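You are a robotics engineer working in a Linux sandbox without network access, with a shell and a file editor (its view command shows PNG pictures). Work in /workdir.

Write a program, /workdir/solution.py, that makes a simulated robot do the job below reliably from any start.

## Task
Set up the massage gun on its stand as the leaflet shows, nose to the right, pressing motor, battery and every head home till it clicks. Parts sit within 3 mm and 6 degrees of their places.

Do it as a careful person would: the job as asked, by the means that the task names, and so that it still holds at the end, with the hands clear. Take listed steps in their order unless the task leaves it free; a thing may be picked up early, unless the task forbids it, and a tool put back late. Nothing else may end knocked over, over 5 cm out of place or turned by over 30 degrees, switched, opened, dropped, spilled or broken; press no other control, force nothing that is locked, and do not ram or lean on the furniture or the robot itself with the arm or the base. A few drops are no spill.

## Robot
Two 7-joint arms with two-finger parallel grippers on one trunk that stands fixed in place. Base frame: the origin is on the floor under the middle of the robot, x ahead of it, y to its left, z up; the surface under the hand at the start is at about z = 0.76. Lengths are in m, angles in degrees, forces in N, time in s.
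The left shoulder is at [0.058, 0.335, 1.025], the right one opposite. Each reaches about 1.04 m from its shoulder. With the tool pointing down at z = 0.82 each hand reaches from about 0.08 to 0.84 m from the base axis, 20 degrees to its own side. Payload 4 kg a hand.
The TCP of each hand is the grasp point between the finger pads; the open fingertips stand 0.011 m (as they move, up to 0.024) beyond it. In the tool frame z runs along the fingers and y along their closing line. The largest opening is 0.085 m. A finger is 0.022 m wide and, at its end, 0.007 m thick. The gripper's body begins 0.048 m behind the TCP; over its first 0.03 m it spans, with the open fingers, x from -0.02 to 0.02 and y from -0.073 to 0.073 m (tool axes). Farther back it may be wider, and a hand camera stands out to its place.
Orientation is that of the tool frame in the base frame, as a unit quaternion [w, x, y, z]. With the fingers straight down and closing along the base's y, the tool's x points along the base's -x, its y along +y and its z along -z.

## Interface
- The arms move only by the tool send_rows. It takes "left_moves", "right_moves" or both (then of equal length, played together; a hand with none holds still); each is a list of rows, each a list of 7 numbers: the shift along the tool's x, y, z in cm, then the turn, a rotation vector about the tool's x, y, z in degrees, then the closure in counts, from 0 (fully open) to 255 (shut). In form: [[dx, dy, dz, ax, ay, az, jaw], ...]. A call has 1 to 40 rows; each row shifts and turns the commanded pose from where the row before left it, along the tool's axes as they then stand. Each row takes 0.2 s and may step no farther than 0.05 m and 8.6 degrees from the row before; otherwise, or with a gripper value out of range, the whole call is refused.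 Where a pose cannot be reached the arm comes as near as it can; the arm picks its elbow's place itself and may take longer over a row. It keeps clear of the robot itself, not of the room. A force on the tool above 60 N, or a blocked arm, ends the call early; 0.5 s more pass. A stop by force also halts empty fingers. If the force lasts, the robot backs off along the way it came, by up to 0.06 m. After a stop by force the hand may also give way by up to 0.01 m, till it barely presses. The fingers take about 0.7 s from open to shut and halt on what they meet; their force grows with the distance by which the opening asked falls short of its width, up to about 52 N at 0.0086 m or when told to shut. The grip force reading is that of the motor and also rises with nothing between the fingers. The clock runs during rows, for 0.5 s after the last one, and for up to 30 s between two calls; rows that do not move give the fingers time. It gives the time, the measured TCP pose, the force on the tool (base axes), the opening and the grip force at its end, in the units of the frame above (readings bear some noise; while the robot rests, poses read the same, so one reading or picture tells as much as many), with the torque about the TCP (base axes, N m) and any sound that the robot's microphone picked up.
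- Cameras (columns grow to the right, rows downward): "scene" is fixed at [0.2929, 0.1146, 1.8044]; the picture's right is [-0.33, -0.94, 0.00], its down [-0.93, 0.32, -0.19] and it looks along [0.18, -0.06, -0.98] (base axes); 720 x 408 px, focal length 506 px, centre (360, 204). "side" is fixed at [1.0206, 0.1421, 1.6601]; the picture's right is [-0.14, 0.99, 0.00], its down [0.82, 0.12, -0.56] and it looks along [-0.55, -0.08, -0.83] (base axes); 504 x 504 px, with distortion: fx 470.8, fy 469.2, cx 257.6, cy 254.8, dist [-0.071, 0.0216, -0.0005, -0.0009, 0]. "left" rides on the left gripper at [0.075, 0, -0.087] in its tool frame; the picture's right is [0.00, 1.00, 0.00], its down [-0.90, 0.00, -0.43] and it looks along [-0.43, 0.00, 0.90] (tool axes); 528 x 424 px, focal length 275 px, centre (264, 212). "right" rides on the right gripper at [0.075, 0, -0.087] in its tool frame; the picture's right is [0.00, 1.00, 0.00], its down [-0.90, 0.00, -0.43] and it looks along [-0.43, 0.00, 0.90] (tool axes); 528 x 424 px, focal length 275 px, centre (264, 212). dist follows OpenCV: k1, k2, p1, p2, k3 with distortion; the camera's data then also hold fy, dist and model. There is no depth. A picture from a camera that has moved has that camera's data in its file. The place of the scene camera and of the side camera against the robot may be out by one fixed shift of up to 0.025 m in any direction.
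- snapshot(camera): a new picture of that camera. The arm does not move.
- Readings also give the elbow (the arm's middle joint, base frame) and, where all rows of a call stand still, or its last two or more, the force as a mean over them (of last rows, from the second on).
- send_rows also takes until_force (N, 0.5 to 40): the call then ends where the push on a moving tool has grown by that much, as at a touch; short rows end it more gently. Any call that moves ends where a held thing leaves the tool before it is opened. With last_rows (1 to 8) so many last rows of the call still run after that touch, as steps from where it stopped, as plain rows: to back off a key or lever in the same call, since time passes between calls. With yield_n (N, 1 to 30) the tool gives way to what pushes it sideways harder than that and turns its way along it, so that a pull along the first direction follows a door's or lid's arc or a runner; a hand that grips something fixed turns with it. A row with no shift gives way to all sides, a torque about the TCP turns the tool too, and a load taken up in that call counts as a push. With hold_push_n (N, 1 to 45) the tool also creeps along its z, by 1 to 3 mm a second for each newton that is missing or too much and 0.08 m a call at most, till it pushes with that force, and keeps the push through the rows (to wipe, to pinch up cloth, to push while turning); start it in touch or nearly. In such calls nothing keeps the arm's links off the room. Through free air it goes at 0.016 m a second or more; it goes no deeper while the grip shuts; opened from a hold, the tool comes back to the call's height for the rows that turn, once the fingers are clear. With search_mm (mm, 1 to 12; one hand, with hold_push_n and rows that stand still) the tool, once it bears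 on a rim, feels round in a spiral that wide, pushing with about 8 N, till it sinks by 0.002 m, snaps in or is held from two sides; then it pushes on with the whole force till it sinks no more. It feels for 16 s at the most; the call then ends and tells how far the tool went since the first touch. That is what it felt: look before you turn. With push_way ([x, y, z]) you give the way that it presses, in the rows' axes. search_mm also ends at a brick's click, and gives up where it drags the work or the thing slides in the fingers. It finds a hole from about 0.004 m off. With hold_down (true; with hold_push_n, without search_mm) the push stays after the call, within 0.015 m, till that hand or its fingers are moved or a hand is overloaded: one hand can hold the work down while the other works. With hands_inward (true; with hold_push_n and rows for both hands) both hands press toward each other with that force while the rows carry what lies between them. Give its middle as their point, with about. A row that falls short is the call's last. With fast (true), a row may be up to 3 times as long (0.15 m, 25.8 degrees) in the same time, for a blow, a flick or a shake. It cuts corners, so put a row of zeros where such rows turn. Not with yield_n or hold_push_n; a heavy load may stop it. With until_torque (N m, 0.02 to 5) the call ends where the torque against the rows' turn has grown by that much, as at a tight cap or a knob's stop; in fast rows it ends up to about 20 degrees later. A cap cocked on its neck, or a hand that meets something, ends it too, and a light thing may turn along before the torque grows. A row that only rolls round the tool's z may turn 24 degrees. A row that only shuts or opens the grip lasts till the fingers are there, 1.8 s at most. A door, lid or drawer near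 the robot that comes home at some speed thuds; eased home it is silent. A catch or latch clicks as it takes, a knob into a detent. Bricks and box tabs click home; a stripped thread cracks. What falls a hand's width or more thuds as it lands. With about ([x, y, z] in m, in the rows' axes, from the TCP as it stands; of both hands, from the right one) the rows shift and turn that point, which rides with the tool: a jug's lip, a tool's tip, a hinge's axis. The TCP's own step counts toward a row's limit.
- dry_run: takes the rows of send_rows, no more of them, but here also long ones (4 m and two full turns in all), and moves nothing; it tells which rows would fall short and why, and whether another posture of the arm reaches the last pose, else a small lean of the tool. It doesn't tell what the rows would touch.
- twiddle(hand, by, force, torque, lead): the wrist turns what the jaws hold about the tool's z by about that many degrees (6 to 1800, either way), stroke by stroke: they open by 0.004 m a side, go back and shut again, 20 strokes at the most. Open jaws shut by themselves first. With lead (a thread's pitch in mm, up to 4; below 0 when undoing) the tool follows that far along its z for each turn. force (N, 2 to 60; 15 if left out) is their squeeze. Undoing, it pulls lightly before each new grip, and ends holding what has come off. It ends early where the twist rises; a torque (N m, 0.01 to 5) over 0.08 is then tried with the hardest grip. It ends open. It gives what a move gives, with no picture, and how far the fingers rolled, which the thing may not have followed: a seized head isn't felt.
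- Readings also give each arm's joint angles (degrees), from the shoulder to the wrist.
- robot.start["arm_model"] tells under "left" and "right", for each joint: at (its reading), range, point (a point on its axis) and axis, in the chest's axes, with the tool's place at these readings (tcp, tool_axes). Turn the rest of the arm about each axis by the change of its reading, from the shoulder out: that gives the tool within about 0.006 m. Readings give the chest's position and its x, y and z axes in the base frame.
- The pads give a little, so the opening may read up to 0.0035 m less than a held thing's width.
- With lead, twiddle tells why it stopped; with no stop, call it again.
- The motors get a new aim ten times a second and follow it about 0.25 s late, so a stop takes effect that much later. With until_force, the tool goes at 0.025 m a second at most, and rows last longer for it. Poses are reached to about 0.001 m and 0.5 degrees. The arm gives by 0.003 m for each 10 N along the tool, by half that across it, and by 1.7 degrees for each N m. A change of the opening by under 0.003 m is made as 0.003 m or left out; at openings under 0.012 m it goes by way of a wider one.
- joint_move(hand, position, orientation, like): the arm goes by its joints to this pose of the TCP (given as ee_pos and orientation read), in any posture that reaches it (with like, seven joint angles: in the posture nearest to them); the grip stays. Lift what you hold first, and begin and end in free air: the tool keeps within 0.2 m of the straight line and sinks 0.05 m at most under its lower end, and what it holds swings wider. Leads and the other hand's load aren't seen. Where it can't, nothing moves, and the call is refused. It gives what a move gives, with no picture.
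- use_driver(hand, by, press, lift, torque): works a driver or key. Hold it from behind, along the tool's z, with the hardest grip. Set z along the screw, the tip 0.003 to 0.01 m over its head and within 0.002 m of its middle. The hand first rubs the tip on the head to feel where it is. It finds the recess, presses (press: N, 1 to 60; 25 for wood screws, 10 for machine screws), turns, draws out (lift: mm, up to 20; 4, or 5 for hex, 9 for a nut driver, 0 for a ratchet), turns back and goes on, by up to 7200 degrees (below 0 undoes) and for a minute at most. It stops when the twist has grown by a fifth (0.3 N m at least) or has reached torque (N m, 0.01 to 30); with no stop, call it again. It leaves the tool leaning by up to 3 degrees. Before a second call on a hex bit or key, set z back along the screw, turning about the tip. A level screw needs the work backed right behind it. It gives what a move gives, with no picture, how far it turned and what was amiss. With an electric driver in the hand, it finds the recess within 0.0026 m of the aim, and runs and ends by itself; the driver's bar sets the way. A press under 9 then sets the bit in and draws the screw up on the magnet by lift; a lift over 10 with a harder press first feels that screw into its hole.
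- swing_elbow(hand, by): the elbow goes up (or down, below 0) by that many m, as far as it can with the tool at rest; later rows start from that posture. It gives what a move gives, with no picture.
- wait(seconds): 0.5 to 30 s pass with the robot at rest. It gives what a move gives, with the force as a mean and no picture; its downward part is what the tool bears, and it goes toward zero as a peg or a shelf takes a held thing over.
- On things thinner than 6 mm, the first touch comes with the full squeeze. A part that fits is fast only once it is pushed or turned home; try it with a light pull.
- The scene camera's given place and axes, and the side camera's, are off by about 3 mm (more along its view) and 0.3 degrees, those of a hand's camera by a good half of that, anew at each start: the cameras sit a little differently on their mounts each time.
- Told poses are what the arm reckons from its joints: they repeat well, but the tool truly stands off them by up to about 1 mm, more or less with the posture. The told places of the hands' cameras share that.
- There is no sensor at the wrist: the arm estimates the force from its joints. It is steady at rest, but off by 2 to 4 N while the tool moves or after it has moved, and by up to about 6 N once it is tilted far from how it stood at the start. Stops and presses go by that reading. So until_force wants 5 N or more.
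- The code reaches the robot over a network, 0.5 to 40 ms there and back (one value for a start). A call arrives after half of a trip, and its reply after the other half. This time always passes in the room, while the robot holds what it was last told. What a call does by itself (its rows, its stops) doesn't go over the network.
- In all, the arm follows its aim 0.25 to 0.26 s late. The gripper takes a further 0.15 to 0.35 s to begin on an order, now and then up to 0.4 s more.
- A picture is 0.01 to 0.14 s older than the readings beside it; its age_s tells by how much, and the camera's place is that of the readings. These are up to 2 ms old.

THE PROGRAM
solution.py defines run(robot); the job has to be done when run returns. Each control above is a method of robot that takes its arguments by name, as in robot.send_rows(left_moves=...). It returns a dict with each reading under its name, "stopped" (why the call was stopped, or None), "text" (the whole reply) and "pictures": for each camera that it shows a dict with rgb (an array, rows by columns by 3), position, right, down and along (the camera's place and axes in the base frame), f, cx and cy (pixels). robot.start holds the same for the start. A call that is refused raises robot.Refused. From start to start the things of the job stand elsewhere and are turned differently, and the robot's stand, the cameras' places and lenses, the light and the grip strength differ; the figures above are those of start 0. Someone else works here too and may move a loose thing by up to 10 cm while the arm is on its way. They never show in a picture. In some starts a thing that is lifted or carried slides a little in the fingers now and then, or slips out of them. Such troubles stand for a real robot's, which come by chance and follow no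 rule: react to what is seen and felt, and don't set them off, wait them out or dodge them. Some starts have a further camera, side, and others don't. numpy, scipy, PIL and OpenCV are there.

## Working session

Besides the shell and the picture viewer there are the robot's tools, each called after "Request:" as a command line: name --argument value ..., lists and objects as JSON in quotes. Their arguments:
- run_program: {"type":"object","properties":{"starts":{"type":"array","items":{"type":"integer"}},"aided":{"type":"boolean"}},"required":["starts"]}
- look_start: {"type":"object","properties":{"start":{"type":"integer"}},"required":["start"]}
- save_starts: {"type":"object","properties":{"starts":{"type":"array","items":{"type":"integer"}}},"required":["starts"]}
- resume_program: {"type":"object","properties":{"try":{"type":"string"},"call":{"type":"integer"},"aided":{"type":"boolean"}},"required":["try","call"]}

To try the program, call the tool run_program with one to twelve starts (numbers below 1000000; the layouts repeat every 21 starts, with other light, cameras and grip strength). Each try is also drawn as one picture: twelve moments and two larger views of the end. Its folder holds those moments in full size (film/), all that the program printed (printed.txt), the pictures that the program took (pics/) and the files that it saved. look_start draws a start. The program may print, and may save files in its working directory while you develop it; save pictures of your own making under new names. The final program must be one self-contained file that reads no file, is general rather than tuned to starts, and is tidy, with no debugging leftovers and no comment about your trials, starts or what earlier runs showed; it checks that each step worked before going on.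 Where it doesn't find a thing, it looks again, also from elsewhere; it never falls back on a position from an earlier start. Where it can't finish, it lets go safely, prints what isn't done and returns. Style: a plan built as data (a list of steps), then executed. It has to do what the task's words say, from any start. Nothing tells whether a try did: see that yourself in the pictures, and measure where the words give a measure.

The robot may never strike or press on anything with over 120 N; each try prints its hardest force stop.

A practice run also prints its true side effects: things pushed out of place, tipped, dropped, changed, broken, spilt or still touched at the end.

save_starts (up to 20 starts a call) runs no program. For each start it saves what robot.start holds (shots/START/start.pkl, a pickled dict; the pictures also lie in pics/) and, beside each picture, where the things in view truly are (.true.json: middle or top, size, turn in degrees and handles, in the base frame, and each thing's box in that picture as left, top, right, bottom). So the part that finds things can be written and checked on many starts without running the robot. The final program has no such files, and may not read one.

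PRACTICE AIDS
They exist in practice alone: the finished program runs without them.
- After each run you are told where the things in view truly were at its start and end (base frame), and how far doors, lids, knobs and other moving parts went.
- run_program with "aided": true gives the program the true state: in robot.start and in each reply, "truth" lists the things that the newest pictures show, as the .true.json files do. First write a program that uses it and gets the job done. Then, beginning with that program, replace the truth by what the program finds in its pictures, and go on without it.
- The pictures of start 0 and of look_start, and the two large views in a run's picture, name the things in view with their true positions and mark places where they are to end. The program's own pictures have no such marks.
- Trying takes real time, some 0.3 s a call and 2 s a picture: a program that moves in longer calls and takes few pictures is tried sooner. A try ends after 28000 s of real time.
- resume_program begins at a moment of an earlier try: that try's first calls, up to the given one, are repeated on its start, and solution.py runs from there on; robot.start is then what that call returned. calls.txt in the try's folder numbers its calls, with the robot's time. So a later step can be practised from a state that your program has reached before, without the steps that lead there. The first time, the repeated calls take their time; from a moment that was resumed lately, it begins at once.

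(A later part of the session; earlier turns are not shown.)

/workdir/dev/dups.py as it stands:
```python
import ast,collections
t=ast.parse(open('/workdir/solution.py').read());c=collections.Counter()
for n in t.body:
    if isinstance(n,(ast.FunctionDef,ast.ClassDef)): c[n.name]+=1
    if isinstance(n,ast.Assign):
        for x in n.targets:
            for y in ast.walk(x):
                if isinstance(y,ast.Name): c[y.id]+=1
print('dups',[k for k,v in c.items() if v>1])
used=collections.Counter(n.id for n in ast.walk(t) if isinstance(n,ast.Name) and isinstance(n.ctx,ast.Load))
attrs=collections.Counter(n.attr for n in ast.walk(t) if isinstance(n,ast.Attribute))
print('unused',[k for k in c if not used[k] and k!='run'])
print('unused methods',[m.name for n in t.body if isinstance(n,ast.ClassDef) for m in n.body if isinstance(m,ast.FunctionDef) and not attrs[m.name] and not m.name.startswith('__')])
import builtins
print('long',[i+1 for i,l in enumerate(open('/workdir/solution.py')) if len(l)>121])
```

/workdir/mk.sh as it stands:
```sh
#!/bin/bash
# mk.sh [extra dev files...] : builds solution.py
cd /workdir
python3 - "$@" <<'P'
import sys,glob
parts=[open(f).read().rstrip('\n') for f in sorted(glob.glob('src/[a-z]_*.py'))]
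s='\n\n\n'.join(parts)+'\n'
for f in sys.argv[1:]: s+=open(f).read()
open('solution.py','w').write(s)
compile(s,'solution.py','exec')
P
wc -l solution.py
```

```bash
cd /workdir; cat dev/wrap.py dev/trace.py; ls dev; ls runs | tail -30; df -h /workdir | tail -1
```

```text
# ======================= development harness (never part of the final program)
import pickle,time,traceback
np.set_printoptions(precision=2,suppress=True,linewidth=200)
class Dev:
    log=[];T={};tag='';t0=time.time();rig=None;f=None;calls=0;worlds=[]
def note(*a):
    if Dev.f is None: Dev.f=open('notes.txt','w')
    print(f"[{Dev.calls} {Dev.rig.now['time_s'] if Dev.rig else 0:.0f}s]",*a,file=Dev.f,flush=True)
def lean(now): return {k:x for k,x in now.items() if k not in('pictures','truth','arm_model')}
class Spy:
    def __init__(s,robot):
        s.r=robot;s.Refused=robot.Refused;s.start=robot.start
        for t in robot.start.get('truth',[]) or []: Dev.T[t['name']]=t
    def __getattr__(s,k):
        fn=getattr(s.r,k)
        def f(**a):
            Dev.calls+=1
            r=fn(**a)
            for t in r.get('truth',[]) or []: Dev.T[t['name']]=t
            if k=='snapshot':
                p=r['pictures'][a['camera']]
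                Dev.log.append(dict(tag=Dev.tag,call=Dev.calls,side=a['camera'],pic={x:y for x,y in p.items() if x!='rgb'},now=lean(Dev.rig.now),truth=dict(Dev.T),
                    world={n:b.pose for n,b in Dev.rig.world.items()},loads={h:(b.name,b.pose) for h,b in Dev.rig.loads.items()}))
            else:
                stop=r.get('stopped') or ''
                if 'as much as was asked' in stop: stop='touch' if a.get('until_force') and not getattr(Dev.rig.call,'__name__','')=='c' else ''
                said=[l[:200] for l in r['text'].split('\n') if 'heard' in l and 'snap' not in l or 'reach' in l or 'search' in l or 'felt' in l]
                if stop or said: note('   *',k,a.get('until_force',''),stop[:150],*said)
            return r
        return f
_init=Rig.__init__
def _spy_init(self,robot):
    _init(self,Spy(robot));Dev.rig=self
Rig.__init__=_spy_init
def keep_world(tag):
    Dev.worlds.append(dict(tag=tag,call=Dev.calls,world={n:b.pose for n,b in Dev.rig.world.items()},heaps={n:b.corners for n,b in Dev.rig.world.items() if n.startswith('heap')},now=lean(Dev.rig.now),loads={h:(b.name,b.pose) for h,b in Dev.rig.loads.items()},truth=dict(Dev.T),lenses={h:(l.mount,l.gains) for h,l in Dev.rig.lenses.items()}))
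def dump():
    pickle.dump(dict(log=Dev.log,worlds=Dev.worlds,truth=Dev.T,start={k:x for k,x in Dev.rig.robot.start.items() if k not in('truth','pictures')}),open('log.pkl','wb'))
TN={'battery':'spare battery','handle':'gun handle','motor':'gun motor','stand':'gun stand','board':'drying board','box':'A-marked box','leaflet':'massage gun leaflet',**{n:n+' head' for n in list(HEADS)+['ball']}}
def err(b):
    t=Dev.T.get(TN.get(b.name))
    return '' if t is None else f"err{(b.centre()-t['centre'])*1000} tilt{angle_between(b.pose[:3,2],Z):.1f}/{t['tilt']}"
TN={'battery':'spare battery','handle':'gun handle','motor':'gun motor','stand':'gun stand','board':'drying board','box':'A-marked box','leaflet':'massage gun leaflet',**{n:n+' head' for n in list(HEADS)+['ball']}}
def v1(v,k=1000): return '['+' '.join(f'{x*k:.1f}' for x in v)+']'
def err(b):
    t=Dev.T.get(TN.get(b.name))
    c=moved(b.pose,[0.003,0,0.033]) if b.name=='motor' else b.centre()
    return '' if t is None else f"err{v1(c-t['centre'])} t{angle_between(b.pose[:3,2],Z):.0f}/{t['tilt']}"
def _trace(cls,name,show=None,tag=False):
    fn=getattr(cls,name) if cls else globals()[name]
    def w(*a,**k):
        if tag: Dev.tag=name+' '+' '.join(x for x in a if isinstance(x,str))
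        r=fn(*a,**k)
        if show:
            try:
                text=show(r,*a,**k)
                if text is not None: note(name,text)
            except Exception: note(traceback.format_exc())
        return r
    setattr(cls,name,w) if cls else globals().__setitem__(name,w)
_ti=Trouble.__init__
def _t(self,*a): _ti(self,*a);note('!!',*a);keep_world('trouble '+str(a[0]))
Trouble.__init__=_t
def _move(r,rig,name,*a):
    m,d=r
    if m is None: return 'NONE'
    if isinstance(m,Shove): return f'{m.name} SHOVE {m.side[0]}{m.cost:.1f} {v1(m.offset)} z{v1(m.tool[:3,2],1)}'
    g=m.grip;c=g[:3,3]+g[:3,2]*fingertip(m.width)
    return f"{m.name} {'direct' if d else 'DETOUR'} {m.side[0]}{m.cost:.1f} p{angle_between(-g[:3,2],Z):.0f} z{c[2]*1000:.0f} w{m.width*1000:.0f}+{(m.opening-m.width)*1000:.0f}"
def _dv(pose,goal,part): return '%.1fmm %.1fdeg'%tuple(np.multiply(deviation(pose,goal,part),[1000,1]))
_trace(None,'next_move',_move)
_trace(None,'locate',lambda r,p,*a,**k:f"{p.name} q{r.quality:.2f} {err(r.body)}" if r else p.name+' none')
_trace(Eyes,'survey',lambda r,e:keep_world('survey'),True)
_trace(Eyes,'inspect',None,True)
_trace(Eyes,'follow_stand',lambda r,e,g:f"{_dv(e.world['stand'].pose,g,Body('motor',stand_solids()))} yaw {np.degrees(np.arctan2(e.world['stand'].pose[1,0],e.world['stand'].pose[0,0])):.1f} {err(e.world['stand'])} board {err(e.world['board'])}",True)
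def _meas(r,e,side,views,g):
    b=r[0].body;return f"{b.name} n{len(views)} q{r[0].quality:.2f} host{r[1].quality:.2f} chg {_dv(b.pose,e.rig.load(side).pose,b)} off{v1(moved(inverse(place_of(b.name,e.world)),b.pose[:3,3]))} {deviation(b.pose,place_of(b.name,e.world),b)[1]:.1f}deg {err(b)}"
_trace(Eyes,'measure',_meas)
_trace(Job,'grasp',lambda r,j,m,v:f"{m.name} w{j.rig.width(m.side)*1000:.1f}/{m.width*1000:.0f} {err(j.world[m.name])}",True)
_trace(Job,'lay_down',lambda *a:'',True)
_trace(Job,'steady',lambda r,j,*a,**k:r,True)
_trace(Rig,'lead',lambda r,rig,side,a,b:f"{side} {np.degrees(b-a).round().astype(int)} off {np.degrees(rig.posture(side)-b).round().astype(int)}")
def _ver(r,e,views,names):
    keep_world('verify')
    if e.seated: return ' '.join(f"{n}:{_dv(e.world[n].pose,place_of(n,e.world),e.world[n])}" for n in names if n in e.seated)
_trace(Eyes,'verify',_ver);_trace(Eyes,'look_over',None,True)
_g=Job.grasp
def _grasp(j,m,v):
    lg=j.let_go
    def spy(side,*a):
        t=j.failed_grips[-1];note('MISS',m.name,'off(tool)',v1((inverse(t)@j.rig.tool(side))[:3,3]),'F',v1(j.rig.force(side),1),f"w{j.rig.width(side)*1000:.1f}",'z',v1(t[:3,2],1),err(j.world[m.name]));lg(side,*a)
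    j.let_go=spy
    try: return _g(j,m,v)
    finally: del j.let_go
Job.grasp=_grasp
def _tb(name):
    fn=getattr(Job,name)
    def w(*a):
        try: return fn(*a)
        except Trouble: raise
        except Exception: note(traceback.format_exc());raise
    setattr(Job,name,w)
for _n in ('survey','face','install','review','aim','withdraw','check'): _tb(_n)
_trace(Job,'insert',lambda r,j,s:keep_world('insert'),True)
_trace(Job,'install',lambda r,j,n:None if (n in Dev.done) else (Dev.done.add(n) or 'DONE '+n));Dev.done=set()
def _felt(name):
    fn=getattr(Fitting,name)
    def p(f):
        rig=f.rig;call=rig.call;log=[];side=f.side
        def state(): 
            d=rig.tool(side)[:3,3]-f.home[:3,3];s=f"{f.gap()*1000:.1f}/{v1(d@frame(f.up,X+Y,0)[:3,:2])}/{np.degrees(np.linalg.norm(twist_of(inverse(f.home)@rig.tool(side))[3:])):.1f}"
            for b,b0 in f.braces.items(): s+=f" B{v1(rig.tool(b)[:3,3]-b0[:3,3])}"
            return s
        def c(control,**k):
            n=rig.clicks;r=call(control,**k)
            if name=='press' or 'until_force' in k: log.append(f"{'HEAVE ' if name=='press' and 'until_force' in k else ''}F{f.force():.0f}:{state()}{' click' if rig.clicks>n else ''}")
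            return r
        rig.call=c
        try: return fn(f)
        finally: del rig.call;note(name,f.name,' | '.join(log),f.is_in() if name=='enter' else f.is_home())
    setattr(Fitting,name,p)
_felt('enter');_felt('press')
_trace(Job,'swivel',lambda r,j,g:f"to {np.degrees(np.arctan2(r[1,0],r[0,0])):.0f}",True)
_trace(Job,'drive_in_place',lambda *a:'',True)
_run=run
def run(robot):
    try: _run(robot)
    except Exception: note(traceback.format_exc());print('EXC')
    keep_world('end');dump()
_trace(Job,'heading_error',lambda r,j,n:f"{n} {r:.1f} true {Dev.T[TN[n]]['yaw']-Dev.T['gun stand']['yaw']:.0f} tilt {Dev.T[TN[n]]['tilt']}" if Dev.T else f"{n} {r:.1f}")
always_aim.py
col.py
collect.py
collect2.py
drops.py
dups.py
e1.py
e2.py
e3.py
e4.py
e5.py
ed.py
ends.py
fake.py
kin.py
lib0.py
off.py
pics.py
plan.sh
shape.py
sum.sh
t1.py
t10.py
t11.py
t12.py
t13.py
t14.py
t15.py
t16.py
t17.py
t18.py
t19.py
t2.py
t20.py
t21.py
t22.py
t23.py
t24.py
t25.py
t26.py
t27.py
t28.py
t29.py
t3.py
t30.py
t31.py
t32.py
t33.py
t34.py
t4.py
t40.py
t41.py
t42.py
t5.py
t50.py
t51.py
t52.py
t53.py
t54.py
t55.py
t56.py
t57.py
t58.py
t59.py
t6.py
t60.py
t61.py
t62.py
t63.py
t64.py
t65.py
t66.py
t67.py
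t7.py
t8.py
t9.py
trace.py
wrap.py
x1.py
x2.py
x3.py
x4.py
x4a.py
x_drop.py
x_twist.py
x_twist2.py
032_start73474
032_start859364
032_start895264
032_start899455
032_start952329
033_start73474
034_start73474
035_start73474
036_start73474
037_start73474
038_start205080
038_start506243
038_start522187
038_start644871
038_start677059
038_start694064
038_start723963
038_start80523
038_start847850
038_start89560
038_start922277
038_start971677
039_start1050
039_start1051
039_start1053
039_start1054
039_start1055
039_start1056
039_start1057
039_start1058
/dev/vda        252G   11G   71G  14% /
```

```bash
cd /workdir; cat dev/ends.py; cat dev/sum.sh; ls runs/038_start677059 runs/038_start522187; cat runs/038_start522187/printed.txt | head; python3 dev/ends.py 038 2>&1 | head -40
```

```text
# ends.py RUN... : true end offsets in the stand's frame (from the aided truth)
import sys,glob,pickle,numpy as np
for r in sys.argv[1:]:
  for d in sorted(glob.glob(f'/workdir/runs/{r}_start*')):
    T=pickle.load(open(d+'/log.pkl','rb'))['truth']
    N={n+' head':(-125+50*i,-35) for i,n in enumerate('flat bullet fork wedge thumb cushion'.split())};N['spare battery']=(105,35);N['gun stand']=(0,0)
    a=np.array([complex(*v) for v in N.values()]);b=np.array([complex(*T[n]['centre'][:2])*1000 for n in N])
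    R=np.sum((b-b.mean())*np.conj(a-a.mean()));R/=abs(R)
    f=lambda n:(complex(*T[n]['centre'][:2])*1000-b.mean())/R+a.mean()
    y=np.degrees(np.angle(R))
    print(d.split('/')[-1],'yaw %.1f'%y,'res %.1f'%max(abs(f(n)-complex(*v)) for n,v in N.items()),*(f"{n.split()[k]} {np.round(f(n)-c,1)}" for n,k,c in (('gun handle',1,-40+35j),('gun motor',1,-37+35j),('ball head',0,60+35j))),
      'nose %.1f'%(T['gun motor']['yaw']-y),'tilts',[T[n]['tilt'] for n in ('gun handle','gun motor','ball head')],[round((T[n+' head']['yaw']-y+90)%180-90,1) for n in ('fork','wedge','thumb')])
#!/bin/bash
# sum.sh RUN : keeps the pictures and sums up the notes
cd /workdir
for d in runs/$1_start*; do
  [ -d $d/pics ] && { mkdir -p keep/$(basename $d); cp -rn $d/pics $d/film keep/$(basename $d)/ 2>/dev/null; }
  echo "== $(basename $d): $(grep DONE $d/notes.txt | sed 's/.*DONE //' | cut -c1-3 | tr '\n' ' ') $(tail -1 $d/calls.txt | cut -d' ' -f1-3) lead $(grep -c '] lead' $d/notes.txt) pecks $(grep 'enter' $d/notes.txt | grep -c '|')"
  grep -E '!!|Traceback|Error' $d/notes.txt | grep -v refused | sed 's/^\[[0-9]* [0-9]*s\] !! //' | sort | uniq -c | sort -rn | head -8 | tr '\n' ';' | tr -s ' '; echo
done
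runs/038_start522187:
calls.txt
film
film.png
pics
printed.txt
solution.py

runs/038_start677059:
calls.txt
film
film.png
pics
printed.txt
solution.py
Traceback (most recent call last):
  File "/workdir/dev/ends.py", line 5, in <module>
    T=pickle.load(open(d+'/log.pkl','rb'))['truth']
                  ~~~~^^^^^^^^^^^^^^^^^^^
FileNotFoundError: [Errno 2] No such file or directory: '/workdir/runs/038_start205080/log.pkl'
```

```bash
cd /workdir; ./mk.sh dev/wrap.py dev/trace.py; python3 dev/dups.py
```

```text
2559 solution.py
dups ['Trouble', 'Rig', 'Job', 'run', 'Dev', 'TN', 'err']
unused []
unused methods ['face', 'review', 'aim', 'withdraw', 'check']
long [2451, 2452, 2455, 2456, 2465, 2467, 2468, 2471, 2472, 2498, 2504, 2506, 2508, 2511, 2514, 2520, 2540, 2545, 2559]
```

Request:
run_program --starts '[677059,1724,2001,2002,2003,2004,2005,2006,2007,2008,2009,2010]' --aided true

```text
start 677059: the program ran to its end; ended at 1459 s after 971 calls; force stops 0; side effects: none; picture: runs/040_start677059/film.png
truly, at the start (base frame, m): gun stand middle [0.666, -0.028, 0.79], turned -91.0 degrees; gun handle middle [0.61, -0.257, 0.836], turned -16.0 degrees; gun motor middle [0.617, 0.232, 0.819], turned -91.0 degrees; spare battery middle [0.747, -0.269, 0.793], turned -161.0 degrees; flat head middle [0.687, -0.238, 0.808], turned -1.0 degrees; bullet head middle [0.723, -0.329, 0.786], turned -100.0 degrees; fork head middle [0.557, -0.328, 0.771], turned 177.0 degrees; wedge head middle [0.695, 0.261, 0.814], turned -1.0 degrees; thumb head middle [0.769, 0.18, 0.814], turned -1.0 degrees; cushion head middle [0.694, 0.181, 0.812], turned -1.0 degrees; ball head middle [0.77, 0.26, 0.818], turned -1.0 degrees; grey latch tongue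 middle [0.823, -0.174, 0.904], turned to 0.0 degrees (shut 0.0, open 20.0); A-marked box front latch middle [0.833, -0.174, 0.911], turned to 165.0 degrees (shut 0.0, open 165.0); drying board middle [0.691, -0.028, 0.779], turned -91.0 degrees; red gym shorts middle [0.702, 0.466, 0.79], its own corners (two of the hem, then the upper outer ends) [[0.658, 0.353, 0.785], [0.631, 0.468, 0.761], [0.778, 0.502, 0.762], [0.678, 0.332, 0.767]], the middle of its top edge [0.825, 0.431, 0.776], 19% lying open
truly, at the end (base frame, m): gun stand middle [0.666, -0.028, 0.79], turned -91.0 degrees; gun handle middle [0.703, 0.012, 0.842], turned 38.0 degrees; gun motor middle [0.703, 0.009, 0.925], turned -90.0 degrees; spare battery middle [0.701, -0.133, 0.816], turned -169.0 degrees; flat head middle [0.635, 0.098, 0.816], turned 18.0 degrees; bullet head middle [0.634, 0.048, 0.825], turned -168.0 degrees; fork head middle [0.633, -0.002, 0.824], turned 89.0 degrees; wedge head middle [0.632, -0.052, 0.823], turned -90.0 degrees; thumb head middle [0.631, -0.102, 0.822], turned 88.0 degrees; cushion head middle [0.63, -0.152, 0.82], turned -11.0 degrees; ball head middle [0.702, -0.089, 0.932], turned 179.0 degrees; red gym shorts middle [0.702, 0.466, 0.79], its own corners (two of the hem, then the upper outer ends) [[0.658, 0.353, 0.785], [0.631, 0.468, 0.761], [0.778, 0.502, 0.762], [0.678, 0.332, 0.767]], the middle of its top edge [0.825, 0.431, 0.776], 19% lying open
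truly, parts that move: grey latch tongue turns from 0 (shut) to 20 (open) degrees: 0 at the start, 0 to 0 on the way, 0 at the end; A-marked box front latch turns from 0 (shut) to 165 (open) degrees: 165 at the start, 165 to 165 on the way, 165 at the end; kitchen scale tare button slides from 0 (shut) to 2 (open) mm: -0 at the start, -0 to -0 on the way, -0 at the end; collar grip turns from 0 (shut) to 40 (open) degrees: -0 at the start, -0 to -0 on the way, -0 at the end

start 1724: the program ran to its end; ended at 1442 s after 994 calls; force stops 0; side effects: none; picture: runs/040_start1724/film.png
truly, at the start (base frame, m): gun stand middle [0.556, -0.028, 0.79], turned -98.0 degrees; gun handle middle [0.519, -0.224, 0.836], turned -89.0 degrees; gun motor middle [0.513, 0.245, 0.819], turned -89.0 degrees; spare battery middle [0.686, -0.334, 0.793], turned -119.0 degrees; flat head middle [0.597, -0.223, 0.808], turned 1.0 degrees; bullet head middle [0.598, -0.303, 0.817], turned 1.0 degrees; fork head middle [0.474, -0.335, 0.777], turned -179.0 degrees; wedge head middle [0.59, 0.277, 0.814], turned 1.0 degrees; thumb head middle [0.666, 0.198, 0.814], turned 1.0 degrees; cushion head middle [0.591, 0.197, 0.812], turned 1.0 degrees; ball head middle [0.665, 0.278, 0.818], turned 1.0 degrees; grey latch tongue middle [0.723, -0.174, 0.904], turned to 0.0 degrees (shut 0.0, open 20.0); A-marked box front latch middle [0.733, -0.174, 0.911], turned to 165.0 degrees (shut 0.0, open 165.0); drying board middle [0.594, -0.013, 0.779], turned -89.0 degrees
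truly, at the end (base frame, m): gun stand middle [0.57, -0.012, 0.79], turned -94.0 degrees; gun handle middle [0.609, 0.025, 0.842], turned -82.0 degrees; gun motor middle [0.609, 0.022, 0.925], turned -93.0 degrees; spare battery middle [0.599, -0.12, 0.816], turned -60.0 degrees; flat head middle [0.544, 0.115, 0.816], turned 25.0 degrees; bullet head middle [0.541, 0.065, 0.825], turned 38.0 degrees; fork head middle [0.538, 0.015, 0.824], turned 86.0 degrees; wedge head middle [0.534, -0.035, 0.822], turned -94.0 degrees; thumb head middle [0.531, -0.085, 0.822], turned 88.0 degrees; cushion head middle [0.528, -0.135, 0.82], turned -32.0 degrees; ball head middle [0.603, -0.075, 0.932], turned 176.0 degrees; red gym shorts middle [0.602, 0.466, 0.79], its own corners (two of the hem, then the upper outer ends) [[0.558, 0.353, 0.785], [0.531, 0.468, 0.761], [0.678, 0.502, 0.762], [0.578, 0.332, 0.767]], the middle of its top edge [0.725, 0.431, 0.776], 19% lying open
truly, parts that move: grey latch tongue turns from 0 (shut) to 20 (open) degrees: 0 at the start, 0 to 0 on the way, 0 at the end; A-marked box front latch turns from 0 (shut) to 165 (open) degrees: 165 at the start, 165 to 165 on the way, 165 at the end; collar grip turns from 0 (shut) to 40 (open) degrees: -0 at the start, -0 to -0 on the way, -0 at the end; kitchen scale tare button slides from 0 (shut) to 2 (open) mm: -0 at the start, -0 to -0 on the way, -0 at the end; grey latch tongue turns from 0 (shut) to 20 (open) degrees: 0 at the start, 0 to 0 on the way, 0 at the end; grey latch tongue turns from 0 (shut) to 20 (open) degrees: 0 at the start, 0 to 0 on the way, 0 at the end

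start 2001: the program ran to its end; ended at 1437 s after 969 calls; force stops 0; side effects: none; picture: runs/040_start2001/film.png
truly, at the start (base frame, m): gun stand middle [0.658, -0.06, 0.79], turned -89.0 degrees; gun handle middle [0.616, -0.296, 0.836], turned -90.0 degrees; gun motor middle [0.598, 0.197, 0.819], turned -89.0 degrees; spare battery middle [0.81, -0.379, 0.79], turned -20.0 degrees; flat head middle [0.732, -0.263, 0.789], turned -35.0 degrees; bullet head middle [0.738, -0.312, 0.786], turned 136.0 degrees; fork head middle [0.647, -0.356, 0.785], turned 7.0 degrees; wedge head middle [0.675, 0.23, 0.814], turned 1.0 degrees; thumb head middle [0.752, 0.152, 0.814], turned 1.0 degrees; cushion head middle [0.677, 0.15, 0.812], turned 1.0 degrees; ball head middle [0.75, 0.232, 0.818], turned 1.0 degrees
truly, at the end (base frame, m): gun stand middle [0.658, -0.06, 0.79], turned -89.0 degrees; gun handle middle [0.694, -0.019, 0.842], turned -46.0 degrees; gun motor middle [0.694, -0.022, 0.925], turned -88.0 degrees; spare battery middle [0.697, -0.164, 0.816], turned 111.0 degrees; flat head middle [0.621, 0.064, 0.816], turned -149.0 degrees; bullet head middle [0.623, 0.014, 0.825], turned 168.0 degrees; fork head middle [0.624, -0.035, 0.824], turned 92.0 degrees; wedge head middle [0.625, -0.086, 0.822], turned -89.0 degrees; thumb head middle [0.626, -0.136, 0.822], turned 101.0 degrees; cushion head middle [0.628, -0.185, 0.82], turned -4.0 degrees; ball head middle [0.697, -0.119, 0.932], turned 179.0 degrees; red gym shorts middle [0.702, 0.416, 0.79], its own corners (two of the hem, then the upper outer ends) [[0.658, 0.303, 0.785], [0.631, 0.418, 0.761], [0.778, 0.452, 0.762], [0.678, 0.282, 0.767]], the middle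 of its top edge [0.825, 0.381, 0.776], 19% lying open
truly, parts that move: grey latch tongue turns from 0 (shut) to 20 (open) degrees: 0 at the start, 0 to 0 on the way, 0 at the end; A-marked box front latch turns from 0 (shut) to 165 (open) degrees: 165 at the start, 165 to 165 on the way, 165 at the end; kitchen scale tare button slides from 0 (shut) to 2 (open) mm: -0 at the start, -0 to -0 on the way, -0 at the end; collar grip turns from 0 (shut) to 40 (open) degrees: -0 at the start, -0 to -0 on the way, -0 at the end; collar grip turns from 0 (shut) to 40 (open) degrees: -0 at the start, -0 to -0 on the way, -0 at the end; collar grip turns from 0 (shut) to 40 (open) degrees: -0 at the start, -0 to -0 on the way, -0 at the end
Not done: aim the thumb (it stays turned).
Not done: check the set (out of place: thumb).

start 2002: the program ran to its end; ended at 1145 s after 821 calls; force stops 0; side effects: none; picture: runs/040_start2002/film.png
truly, at the start (base frame, m): gun stand middle [0.57, -0.065, 0.79], turned -90.0 degrees; gun handle middle [0.517, -0.275, 0.836], turned -90.0 degrees; gun motor middle [0.517, 0.194, 0.819], turned -90.0 degrees; spare battery middle [0.755, -0.388, 0.779], turned -23.0 degrees; flat head middle [0.595, -0.275, 0.808], turned 0.0 degrees; bullet head middle [0.595, -0.355, 0.817], turned 0.0 degrees; fork head middle [0.473, -0.398, 0.777], turned -167.0 degrees; wedge head middle [0.595, 0.225, 0.814], turned 0.0 degrees; thumb head middle [0.67, 0.145, 0.814], turned 0.0 degrees; cushion head middle [0.595, 0.145, 0.812], turned 0.0 degrees; ball head middle [0.67, 0.225, 0.818], turned 0.0 degrees; grey latch tongue middle [0.723, -0.224, 0.904], turned to 0.0 degrees (shut 0.0, open 20.0);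 A-marked box front latch middle [0.733, -0.224, 0.911], turned to 165.0 degrees (shut 0.0, open 165.0); red gym shorts middle [0.602, 0.416, 0.79], its own corners (two of the hem, then the upper outer ends) [[0.558, 0.303, 0.785], [0.531, 0.418, 0.761], [0.678, 0.452, 0.762], [0.578, 0.282, 0.767]], the middle of its top edge [0.725, 0.381, 0.776], 19% lying open; drying board middle [0.595, -0.065, 0.779], turned -90.0 degrees
truly, at the end (base frame, m): gun stand middle [0.57, -0.065, 0.79], turned -90.0 degrees; gun handle middle [0.607, -0.025, 0.842], turned -47.0 degrees; gun motor middle [0.607, -0.028, 0.925], turned -90.0 degrees; spare battery middle [0.607, -0.17, 0.816], turned 19.0 degrees; flat head middle [0.537, 0.06, 0.816], turned 28.0 degrees; bullet head middle [0.537, 0.01, 0.825], turned 62.0 degrees; fork head middle [0.537, -0.04, 0.824], turned 88.0 degrees; wedge head middle [0.536, -0.09, 0.822], turned -90.0 degrees; thumb head middle [0.536, -0.14, 0.822], turned 90.0 degrees; cushion head middle [0.537, -0.19, 0.82], turned 8.0 degrees; ball head middle [0.607, -0.125, 0.932], turned 180.0 degrees; red gym shorts middle [0.602, 0.416, 0.79], its own corners (two of the hem, then the upper outer ends) [[0.558, 0.303, 0.785], [0.531, 0.418, 0.761], [0.678, 0.452, 0.762], [0.578, 0.282, 0.767]], the middle of its top edge [0.725, 0.381, 0.776], 19% lying open
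truly, parts that move: grey latch tongue turns from 0 (shut) to 20 (open) degrees: 0 at the start, 0 to 0 on the way, 0 at the end; A-marked box front latch turns from 0 (shut) to 165 (open) degrees: 165 at the start, 165 to 165 on the way, 165 at the end; kitchen scale tare button slides from 0 (shut) to 2 (open) mm: -0 at the start, -0 to -0 on the way, -0 at the end; collar grip turns from 0 (shut) to 40 (open) degrees: -0 at the start, -0 to -0 on the way, -0 at the end

start 2003: the program ran to its end; ended at 1389 s after 930 calls; force stops 0; side effects: none; picture: runs/040_start2003/film.png
truly, at the start (base frame, m): gun stand middle [0.666, 0.035, 0.79], turned -88.0 degrees; gun handle middle [0.595, -0.164, 0.836], turned -159.0 degrees; gun motor middle [0.606, 0.292, 0.819], turned -88.0 degrees; spare battery middle [0.917, -0.296, 0.779], turned 175.0 degrees; flat head middle [0.752, -0.157, 0.789], turned -5.0 degrees; bullet head middle [0.61, -0.396, 0.772], turned 68.0 degrees; fork head middle [0.619, -0.257, 0.815], turned 2.0 degrees; wedge head middle [0.683, 0.325, 0.814], turned 2.0 degrees; thumb head middle [0.76, 0.247, 0.814], turned 2.0 degrees; cushion head middle [0.685, 0.245, 0.812], turned 2.0 degrees; ball head middle [0.758, 0.327, 0.818], turned 2.0 degrees; grey latch tongue middle [0.823, -0.124, 0.904], turned to 0.0 degrees (shut 0.0, open 20.0); A-marked box front latch middle [0.833, -0.124, 0.911], turned to 165.0 degrees (shut 0.0, open 165.0); drying board middle [0.691, 0.035, 0.779], turned -88.0 degrees
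truly, at the end (base frame, m): gun stand middle [0.667, 0.035, 0.79], turned -88.0 degrees; gun handle middle [0.702, 0.076, 0.842], turned -143.0 degrees; gun motor middle [0.702, 0.073, 0.925], turned -88.0 degrees; spare battery middle [0.706, -0.069, 0.817], turned 121.0 degrees; flat head middle [0.63, 0.159, 0.816], turned -6.0 degrees; bullet head middle [0.631, 0.109, 0.825], turned 17.0 degrees; fork head middle [0.632, 0.059, 0.824], turned 91.0 degrees; wedge head middle [0.634, 0.009, 0.822], turned -88.0 degrees; thumb head middle [0.635, -0.041, 0.822], turned 91.0 degrees; cushion head middle [0.637, -0.091, 0.82], turned 17.0 degrees; ball head middle [0.705, -0.024, 0.932], turned 3.0 degrees; red gym shorts middle [0.702, 0.516, 0.79], its own corners (two of the hem, then the upper outer ends) [[0.658, 0.403, 0.785], [0.631, 0.518, 0.761], [0.778, 0.552, 0.762], [0.678, 0.382, 0.767]], the middle of its top edge [0.825, 0.481, 0.776], 19% lying open
truly, parts that move: grey latch tongue turns from 0 (shut) to 20 (open) degrees: 0 at the start, 0 to 0 on the way, 0 at the end; A-marked box front latch turns from 0 (shut) to 165 (open) degrees: 165 at the start, 165 to 165 on the way, 165 at the end; collar grip turns from 0 (shut) to 40 (open) degrees: -0 at the start, -0 to -0 on the way, -0 at the end; collar grip turns from 0 (shut) to 40 (open) degrees: -0 at the start, -0 to -0 on the way, -0 at the end; collar grip turns from 0 (shut) to 40 (open) degrees: -0 at the start, -0 to -0 on the way, -0 at the end; collar grip turns from 0 (shut) to 40 (open) degrees: -0 at the start, -0 to -0 on the way, -0 at the end; collar grip turns from 0 (shut) to 40 (open) degrees: -0 at the start, -0 to -0 on the way, -0 at the end; kitchen scale tare button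 slides from 0 (shut) to 2 (open) mm: -0 at the start, -0 to -0 on the way, -0 at the end

start 2004: the program ran to its end; ended at 1213 s after 852 calls; force stops 0; side effects: none; picture: runs/040_start2004/film.png
truly, at the start (base frame, m): gun stand middle [0.624, 0.091, 0.79], turned -89.0 degrees; gun handle middle [0.551, -0.114, 0.836], turned 38.0 degrees; gun motor middle [0.565, 0.348, 0.819], turned -89.0 degrees; spare battery middle [0.717, -0.208, 0.793], turned -40.0 degrees; flat head middle [0.612, -0.108, 0.789], turned -85.0 degrees; bullet head middle [0.604, -0.181, 0.803], turned 124.0 degrees; fork head middle [0.611, -0.244, 0.783], turned -4.0 degrees; wedge head middle [0.642, 0.381, 0.814], turned 1.0 degrees; thumb head middle [0.719, 0.303, 0.814], turned 1.0 degrees; cushion head middle [0.644, 0.301, 0.812], turned 1.0 degrees; ball head middle [0.717, 0.383, 0.818], turned 1.0 degrees; grey latch tongue middle [0.773, -0.074, 0.904], turned to 0.0 degrees (shut 0.0, open 20.0); A-marked box front latch middle [0.783, -0.074, 0.911], turned to 165.0 degrees (shut 0.0, open 165.0); drying board middle [0.649, 0.091, 0.779], turned -89.0 degrees; red gym shorts middle [0.652, 0.566, 0.79], its own corners (two of the hem, then the upper outer ends) [[0.608, 0.453, 0.785], [0.581, 0.568, 0.761], [0.728, 0.602, 0.762], [0.628, 0.432, 0.767]], the middle of its top edge [0.775, 0.531, 0.776], 19% lying open
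truly, at the end (base frame, m): gun stand middle [0.624, 0.091, 0.79], turned -89.0 degrees; gun handle middle [0.66, 0.131, 0.842], turned 56.0 degrees; gun motor middle [0.66, 0.128, 0.925], turned -88.0 degrees; spare battery middle [0.663, -0.013, 0.816], turned 157.0 degrees; flat head middle [0.587, 0.215, 0.816], turned 135.0 degrees; bullet head middle [0.589, 0.164, 0.825], turned -130.0 degrees; fork head middle [0.59, 0.115, 0.824], turned 91.0 degrees; wedge head middle [0.591, 0.065, 0.822], turned -89.0 degrees; thumb head middle [0.592, 0.015, 0.822], turned -90.0 degrees; cushion head middle [0.593, -0.035, 0.82], turned -1.0 degrees; ball head middle [0.663, 0.031, 0.932], turned 162.0 degrees; red gym shorts middle [0.652, 0.566, 0.79], its own corners (two of the hem, then the upper outer ends) [[0.608, 0.453, 0.785], [0.581, 0.568, 0.761], [0.728, 0.602, 0.762], [0.628, 0.432, 0.767]], the middle of its top edge [0.775, 0.531, 0.776], 19% lying open
truly, parts that move: grey latch tongue turns from 0 (shut) to 20 (open) degrees: 0 at the start, 0 to 0 on the way, 0 at the end; A-marked box front latch turns from 0 (shut) to 165 (open) degrees: 165 at the start, 165 to 165 on the way, 165 at the end; kitchen scale tare button slides from 0 (shut) to 2 (open) mm: -0 at the start, -0 to -0 on the way, -0 at the end; grey latch tongue turns from 0 (shut) to 20 (open) degrees: 0 at the start, 0 to 0 on the way, 0 at the end; grey latch tongue turns from 0 (shut) to 20 (open) degrees: 0 at the start, 0 to 0 on the way, 0 at the end

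start 2005: the program ran to its end; ended at 1913 s after 1236 calls; force stops 0; side effects: none; picture: runs/040_start2005/film.png
truly, at the start (base frame, m): gun stand middle [0.665, 0.087, 0.79], turned 106.0 degrees; gun handle middle [0.598, -0.117, 0.836], turned 10.0 degrees; gun motor middle [0.62, 0.336, 0.819], turned -90.0 degrees; spare battery middle [0.772, -0.206, 0.793], turned 85.0 degrees; flat head middle [0.732, -0.139, 0.789], turned -126.0 degrees; bullet head middle [0.654, -0.176, 0.786], turned 162.0 degrees; fork head middle [0.566, -0.213, 0.775], turned 158.0 degrees; wedge head middle [0.698, 0.366, 0.814], turned 0.0 degrees; thumb head middle [0.773, 0.286, 0.814], turned 0.0 degrees; cushion head middle [0.698, 0.286, 0.812], turned 0.0 degrees; ball head middle [0.773, 0.366, 0.818], turned 0.0 degrees; drying board middle [0.697, 0.076, 0.779], turned -90.0 degrees; grey latch tongue middle [0.823, -0.073, 0.904], turned to 0.0 degrees (shut 0.0, open 20.0); A-marked box front latch middle [0.833, -0.073, 0.911], turned to 165.0 degrees (shut 0.0, open 165.0); red gym shorts middle [0.702, 0.566, 0.79], its own corners (two of the hem, then the upper outer ends) [[0.658, 0.454, 0.785], [0.631, 0.568, 0.761], [0.778, 0.602, 0.762], [0.678, 0.432, 0.767]], the middle of its top edge [0.825, 0.532, 0.776], 19% lying open
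truly, at the end (base frame, m): gun stand middle [0.677, 0.083, 0.79], turned -95.0 degrees; gun handle middle [0.717, 0.12, 0.842], turned 33.0 degrees; gun motor middle [0.717, 0.117, 0.925], turned -94.0 degrees; spare battery middle [0.705, -0.024, 0.816], turned 27.0 degrees; flat head middle [0.654, 0.21, 0.816], turned 4.0 degrees; bullet head middle [0.65, 0.161, 0.825], turned 92.0 degrees; fork head middle [0.646, 0.111, 0.824], turned 85.0 degrees; wedge head middle [0.641, 0.061, 0.822], turned -94.0 degrees; thumb head middle [0.637, 0.011, 0.822], turned 83.0 degrees; cushion head middle [0.633, -0.038, 0.82], turned -31.0 degrees; ball head middle [0.709, 0.021, 0.932], turned -4.0 degrees; red gym shorts middle [0.702, 0.566, 0.79], its own corners (two of the hem, then the upper outer ends) [[0.658, 0.454, 0.785], [0.631, 0.568, 0.761], [0.778, 0.602, 0.762], [0.678, 0.432, 0.767]], the middle of its top edge [0.825, 0.532, 0.776], 19% lying open
truly, parts that move: grey latch tongue turns from 0 (shut) to 20 (open) degrees: 0 at the start, 0 to 0 on the way, 0 at the end; A-marked box front latch turns from 0 (shut) to 165 (open) degrees: 165 at the start, 165 to 165 on the way, 165 at the end; kitchen scale tare button slides from 0 (shut) to 2 (open) mm: -0 at the start, -0 to -0 on the way, -0 at the end; collar grip turns from 0 (shut) to 40 (open) degrees: -0 at the start, -0 to -0 on the way, -0 at the end; collar grip turns from 0 (shut) to 40 (open) degrees: -0 at the start, -0 to -0 on the way, -0 at the end; collar grip turns from 0 (shut) to 40 (open) degrees: -0 at the start, -0 to -0 on the way, -0 at the end; collar grip turns from 0 (shut) to 40 (open) degrees: -0 at the start, -0 to -0 on the way, -0 at the end

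start 2006: the program ran to its end; ended at 1423 s after 951 calls; force stops 0; side effects: none; picture: runs/040_start2006/film.png
truly, at the start (base frame, m): gun stand middle [0.65, -0.128, 0.79], turned 100.0 degrees; gun handle middle [0.567, -0.325, 0.836], turned -90.0 degrees; gun motor middle [0.567, 0.144, 0.819], turned -90.0 degrees; spare battery middle [0.74, -0.385, 0.793], turned -87.0 degrees; flat head middle [0.645, -0.325, 0.808], turned 0.0 degrees; bullet head middle [0.645, -0.405, 0.817], turned 0.0 degrees; fork head middle [0.565, -0.405, 0.815], turned 0.0 degrees; wedge head middle [0.645, 0.175, 0.814], turned 0.0 degrees; thumb head middle [0.72, 0.095, 0.814], turned 0.0 degrees; cushion head middle [0.645, 0.095, 0.812], turned 0.0 degrees; ball head middle [0.72, 0.175, 0.818], turned 0.0 degrees; red gym shorts middle [0.652, 0.366, 0.79], its own corners (two of the hem, then the upper outer ends) [[0.608, 0.253, 0.785], [0.581, 0.368, 0.761], [0.728, 0.402, 0.762], [0.628, 0.232, 0.767]], the middle of its top edge [0.775, 0.331, 0.776], 19% lying open; grey latch tongue middle [0.773, -0.274, 0.904], turned to 0.0 degrees (shut 0.0, open 20.0); A-marked box front latch middle [0.783, -0.274, 0.911], turned to 165.0 degrees (shut 0.0, open 165.0); drying board middle [0.645, -0.115, 0.779], turned -90.0 degrees; massage gun leaflet middle [0.893, 0.11, 0.893], turned -85.0 degrees
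truly, at the end (base frame, m): gun stand middle [0.626, -0.11, 0.79], turned -95.0 degrees; gun handle middle [0.665, -0.073, 0.842], turned -67.0 degrees; gun motor middle [0.665, -0.076, 0.925], turned -94.0 degrees; spare battery middle [0.653, -0.218, 0.816], turned 136.0 degrees; flat head middle [0.602, 0.017, 0.816], turned 26.0 degrees; bullet head middle [0.598, -0.032, 0.825], turned 75.0 degrees; fork head middle [0.594, -0.082, 0.824], turned 85.0 degrees; wedge head middle [0.59, -0.132, 0.822], turned -95.0 degrees; thumb head middle [0.585, -0.182, 0.822], turned 87.0 degrees; cushion head middle [0.581, -0.232, 0.82], turned -1.0 degrees; ball head middle [0.658, -0.173, 0.932], turned 175.0 degrees; red gym shorts middle [0.652, 0.366, 0.79], its own corners (two of the hem, then the upper outer ends) [[0.608, 0.253, 0.785], [0.581, 0.368, 0.761], [0.728, 0.402, 0.762], [0.628, 0.232, 0.767]], the middle of its top edge [0.775, 0.331, 0.776], 19% lying open
truly, parts that move: grey latch tongue turns from 0 (shut) to 20 (open) degrees: 0 at the start, 0 to 0 on the way, 0 at the end; A-marked box front latch turns from 0 (shut) to 165 (open) degrees: 165 at the start, 165 to 165 on the way, 165 at the end; kitchen scale tare button slides from 0 (shut) to 2 (open) mm: -0 at the start, -0 to -0 on the way, -0 at the end; grey latch tongue turns from 0 (shut) to 20 (open) degrees: 0 at the start, 0 to 0 on the way, 0 at the end; grey latch tongue turns from 0 (shut) to 20 (open) degrees: 0 at the start, 0 to 0 on the way, 0 at the end

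start 2007: the program ran to its end; ended at 1306 s after 892 calls; force stops 0; side effects: none; picture: runs/040_start2007/film.png
truly, at the start (base frame, m): gun stand middle [0.606, -0.007, 0.79], turned -91.0 degrees; gun handle middle [0.533, -0.246, 0.836], turned 33.0 degrees; gun motor middle [0.557, 0.253, 0.819], turned -91.0 degrees; spare battery middle [0.716, -0.335, 0.793], turned 61.0 degrees; flat head middle [0.683, -0.227, 0.788], turned 103.0 degrees; bullet head middle [0.627, -0.297, 0.817], turned -1.0 degrees; fork head middle [0.578, -0.339, 0.783], turned -22.0 degrees; wedge head middle [0.636, 0.282, 0.814], turned -1.0 degrees; thumb head middle [0.71, 0.201, 0.814], turned -1.0 degrees; cushion head middle [0.635, 0.202, 0.812], turned -1.0 degrees; ball head middle [0.711, 0.281, 0.818], turned -1.0 degrees; grey latch tongue middle [0.773, -0.174, 0.904], turned to 0.0 degrees (shut 0.0, open 20.0); A-marked box front latch middle [0.783, -0.174, 0.911], turned to 165.0 degrees (shut 0.0, open 165.0); drying board middle [0.631, -0.008, 0.779], turned -91.0 degrees
truly, at the end (base frame, m): gun stand middle [0.607, -0.007, 0.79], turned -91.0 degrees; gun handle middle [0.644, 0.032, 0.842], turned 77.0 degrees; gun motor middle [0.644, 0.029, 0.925], turned -91.0 degrees; spare battery middle [0.642, -0.113, 0.816], turned -150.0 degrees; flat head middle [0.575, 0.118, 0.816], turned 105.0 degrees; bullet head middle [0.575, 0.068, 0.825], turned 55.0 degrees; fork head middle [0.573, 0.018, 0.824], turned 89.0 degrees; wedge head middle [0.573, -0.032, 0.822], turned -91.0 degrees; thumb head middle [0.572, -0.081, 0.822], turned 89.0 degrees; cushion head middle [0.571, -0.131, 0.82], turned -33.0 degrees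; ball head middle [0.643, -0.068, 0.932], turned 178.0 degrees; red gym shorts middle [0.652, 0.466, 0.79], its own corners (two of the hem, then the upper outer ends) [[0.608, 0.353, 0.785], [0.581, 0.468, 0.761], [0.728, 0.502, 0.762], [0.628, 0.332, 0.767]], the middle of its top edge [0.775, 0.431, 0.776], 19% lying open
truly, parts that move: grey latch tongue turns from 0 (shut) to 20 (open) degrees: 0 at the start, 0 to 0 on the way, 0 at the end; A-marked box front latch turns from 0 (shut) to 165 (open) degrees: 165 at the start, 165 to 165 on the way, 165 at the end; kitchen scale tare button slides from 0 (shut) to 2 (open) mm: -0 at the start, -0 to -0 on the way, -0 at the end; collar grip turns from 0 (shut) to 40 (open) degrees: -0 at the start, -0 to -0 on the way, -0 at the end; grey latch tongue turns from 0 (shut) to 20 (open) degrees: 0 at the start, 0 to 0 on the way, 0 at the end; grey latch tongue turns from 0 (shut) to 20 (open) degrees: 0 at the start, 0 to 0 on the way, 0 at the end

start 2008: the program ran to its end; ended at 1213 s after 837 calls; force stops 0; side effects: none; picture: runs/040_start2008/film.png
truly, at the start (base frame, m): gun stand middle [0.571, -0.114, 0.79], turned -90.0 degrees; gun handle middle [0.503, -0.304, 0.836], turned -17.0 degrees; gun motor middle [0.52, 0.145, 0.819], turned -90.0 degrees; spare battery middle [0.667, -0.364, 0.81], turned -90.0 degrees; flat head middle [0.596, -0.324, 0.808], turned 0.0 degrees; bullet head middle [0.579, -0.539, 0.772], turned 46.0 degrees; fork head middle [0.463, -0.367, 0.774], turned -81.0 degrees; wedge head middle [0.598, 0.176, 0.814], turned 0.0 degrees; thumb head middle [0.672, 0.096, 0.814], turned 0.0 degrees; cushion head middle [0.597, 0.096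, 0.812], turned 0.0 degrees; ball head middle [0.673, 0.176, 0.818], turned 0.0 degrees; grey latch tongue middle [0.723, -0.274, 0.904], turned to 0.0 degrees (shut 0.0, open 20.0); A-marked box front latch middle [0.733, -0.274, 0.911], turned to 165.0 degrees (shut 0.0, open 165.0); drying board middle [0.596, -0.114, 0.779], turned -90.0 degrees; red gym shorts middle [0.602, 0.366, 0.79], its own corners (two of the hem, then the upper outer ends) [[0.558, 0.253, 0.785], [0.531, 0.368, 0.761], [0.678, 0.402, 0.762], [0.578, 0.232, 0.767]], the middle of its top edge [0.725, 0.331, 0.776], 19% lying open; massage gun leaflet middle [0.836, 0.138, 0.893], turned -93.0 degrees
truly, at the end (base frame, m): gun stand middle [0.572, -0.114, 0.79], turned -90.0 degrees; gun handle middle [0.608, -0.074, 0.842], turned 3.0 degrees; gun motor middle [0.608, -0.077, 0.925], turned -90.0 degrees; spare battery middle [0.608, -0.219, 0.816], turned -80.0 degrees; flat head middle [0.538, 0.011, 0.816], turned 44.0 degrees; bullet head middle [0.538, -0.039, 0.825], turned -77.0 degrees; fork head middle [0.538, -0.089, 0.824], turned 90.0 degrees; wedge head middle [0.538, -0.139, 0.822], turned -90.0 degrees; thumb head middle [0.538, -0.189, 0.822], turned 89.0 degrees; cushion head middle [0.538, -0.239, 0.82], turned -1.0 degrees; ball head middle [0.608, -0.174, 0.932], turned 179.0 degrees; red gym shorts middle [0.602, 0.366, 0.79], its own corners (two of the hem, then the upper outer ends) [[0.558, 0.253, 0.785], [0.531, 0.368, 0.761], [0.678, 0.402, 0.762], [0.578, 0.232, 0.767]], the middle of its top edge [0.725, 0.331, 0.776], 19% lying open; grey latch tongue middle [0.723, -0.274, 0.904], turned to 0.0 degrees (shut 0.0, open 20.0); A-marked box front latch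 middle [0.733, -0.274, 0.911], turned to 165.0 degrees (shut 0.0, open 165.0)
truly, parts that move: grey latch tongue turns from 0 (shut) to 20 (open) degrees: 0 at the start, 0 to 0 on the way, 0 at the end; A-marked box front latch turns from 0 (shut) to 165 (open) degrees: 165 at the start, 165 to 165 on the way, 165 at the end; kitchen scale tare button slides from 0 (shut) to 2 (open) mm: -0 at the start, -0 to -0 on the way, -0 at the end

start 2009: the program ran to its end; ended at 1343 s after 925 calls; force stops 0; side effects: none; picture: runs/040_start2009/film.png
truly, at the start (base frame, m): gun stand middle [0.659, -0.024, 0.79], turned -91.0 degrees; gun handle middle [0.591, -0.215, 0.836], turned -165.0 degrees; gun motor middle [0.609, 0.236, 0.819], turned -91.0 degrees; spare battery middle [0.776, -0.293, 0.793], turned -142.0 degrees; flat head middle [0.682, -0.234, 0.808], turned -1.0 degrees; bullet head middle [0.727, -0.324, 0.786], turned -124.0 degrees; fork head middle [0.643, -0.308, 0.785], turned -171.0 degrees; wedge head middle [0.688, 0.266, 0.814], turned -1.0 degrees; thumb head middle [0.762, 0.185, 0.814], turned -1.0 degrees; cushion head middle [0.687, 0.186, 0.812], turned -1.0 degrees; ball head middle [0.763, 0.265, 0.818], turned -1.0 degrees; red gym shorts middle [0.702, 0.466, 0.79], its own corners (two of the hem, then the upper outer ends) [[0.658, 0.353, 0.785], [0.631, 0.468, 0.761], [0.778, 0.502, 0.762], [0.678, 0.332, 0.767]], the middle of its top edge [0.825, 0.431, 0.776], 19% lying open
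truly, at the end (base frame, m): gun stand middle [0.66, -0.024, 0.79], turned -91.0 degrees; gun handle middle [0.697, 0.015, 0.842], turned -176.0 degrees; gun motor middle [0.697, 0.012, 0.925], turned -90.0 degrees; spare battery middle [0.695, -0.129, 0.816], turned -97.0 degrees; flat head middle [0.628, 0.102, 0.816], turned 20.0 degrees; bullet head middle [0.627, 0.052, 0.825], turned 176.0 degrees; fork head middle [0.627, 0.002, 0.824], turned 89.0 degrees; wedge head middle [0.626, -0.048, 0.822], turned -91.0 degrees; thumb head middle [0.625, -0.098, 0.822], turned 90.0 degrees; cushion head middle [0.625, -0.148, 0.82], turned -4.0 degrees; ball head middle [0.697, -0.085, 0.932], turned 180.0 degrees; red gym shorts middle [0.702, 0.466, 0.79], its own corners (two of the hem, then the upper outer ends) [[0.658, 0.353, 0.785], [0.631, 0.468, 0.761], [0.778, 0.502, 0.762], [0.678, 0.332, 0.767]], the middle of its top edge [0.825, 0.431, 0.776], 19% lying open
truly, parts that move: kitchen scale tare button slides from 0 (shut) to 2 (open) mm: -0 at the start, -0 to -0 on the way, -0 at the end; grey latch tongue turns from 0 (shut) to 20 (open) degrees: 0 at the start, 0 to 0 on the way, 0 at the end; A-marked box front latch turns from 0 (shut) to 165 (open) degrees: 165 at the start, 165 to 165 on the way, 165 at the end; collar grip turns from 0 (shut) to 40 (open) degrees: -0 at the start, -0 to -0 on the way, -0 at the end

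start 2010: the program ran to its end; ended at 1145 s after 816 calls; force stops 0; side effects: none; picture: runs/040_start2010/film.png
truly, at the start (base frame, m): gun stand middle [0.57, 0.085, 0.79], turned -90.0 degrees; gun handle middle [0.51, -0.138, 0.836], turned 172.0 degrees; gun motor middle [0.517, 0.344, 0.819], turned -90.0 degrees; spare battery middle [0.667, -0.165, 0.81], turned -90.0 degrees; flat head middle [0.595, -0.125, 0.808], turned 0.0 degrees; bullet head middle [0.648, -0.232, 0.786], turned 161.0 degrees; fork head middle [0.515, -0.205, 0.815], turned 0.0 degrees; wedge head middle [0.595, 0.375, 0.814], turned 0.0 degrees; thumb head middle [0.67, 0.295, 0.814], turned 0.0 degrees; cushion head middle [0.595, 0.295, 0.812], turned 0.0 degrees; ball head middle [0.67, 0.375, 0.818], turned 0.0 degrees; grey latch tongue middle [0.723, -0.074, 0.904], turned to 0.0 degrees (shut 0.0, open 20.0); drying board middle [0.595, 0.085, 0.779], turned -90.0 degrees; A-marked box front latch middle [0.733, -0.074, 0.911], turned to 165.0 degrees (shut 0.0, open 165.0); red gym shorts middle [0.602, 0.566, 0.79], its own corners (two of the hem, then the upper outer ends) [[0.558, 0.453, 0.785], [0.531, 0.568, 0.761], [0.678, 0.602, 0.762], [0.578, 0.432, 0.767]], the middle of its top edge [0.725, 0.531, 0.776], 19% lying open; massage gun leaflet middle [0.851, 0.331, 0.893], turned -92.0 degrees
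truly, at the end (base frame, m): gun stand middle [0.571, 0.085, 0.79], turned -90.0 degrees; gun handle middle [0.607, 0.124, 0.842], turned -167.0 degrees; gun motor middle [0.607, 0.121, 0.925], turned -90.0 degrees; spare battery middle [0.607, -0.02, 0.816], turned -73.0 degrees; flat head middle [0.536, 0.21, 0.816], turned 0.0 degrees; bullet head middle [0.537, 0.16, 0.825], turned 85.0 degrees; fork head middle [0.537, 0.11, 0.823], turned 90.0 degrees; wedge head middle [0.537, 0.06, 0.822], turned -89.0 degrees; thumb head middle [0.537, 0.01, 0.822], turned -91.0 degrees; cushion head middle [0.537, -0.04, 0.82], turned -31.0 degrees; ball head middle [0.608, 0.024, 0.932], turned -180.0 degrees; red gym shorts middle [0.602, 0.566, 0.79], its own corners (two of the hem, then the upper outer ends) [[0.558, 0.453, 0.785], [0.531, 0.568, 0.761], [0.678, 0.602, 0.762], [0.578, 0.432, 0.767]], the middle of its top edge [0.725, 0.531, 0.776], 19% lying open
truly, parts that move: grey latch tongue turns from 0 (shut) to 20 (open) degrees: 0 at the start, 0 to 0 on the way, 0 at the end; A-marked box front latch turns from 0 (shut) to 165 (open) degrees: 165 at the start, 165 to 165 on the way, 165 at the end; kitchen scale tare button slides from 0 (shut) to 2 (open) mm: -0 at the start, -0 to -0 on the way, -0 at the end
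```

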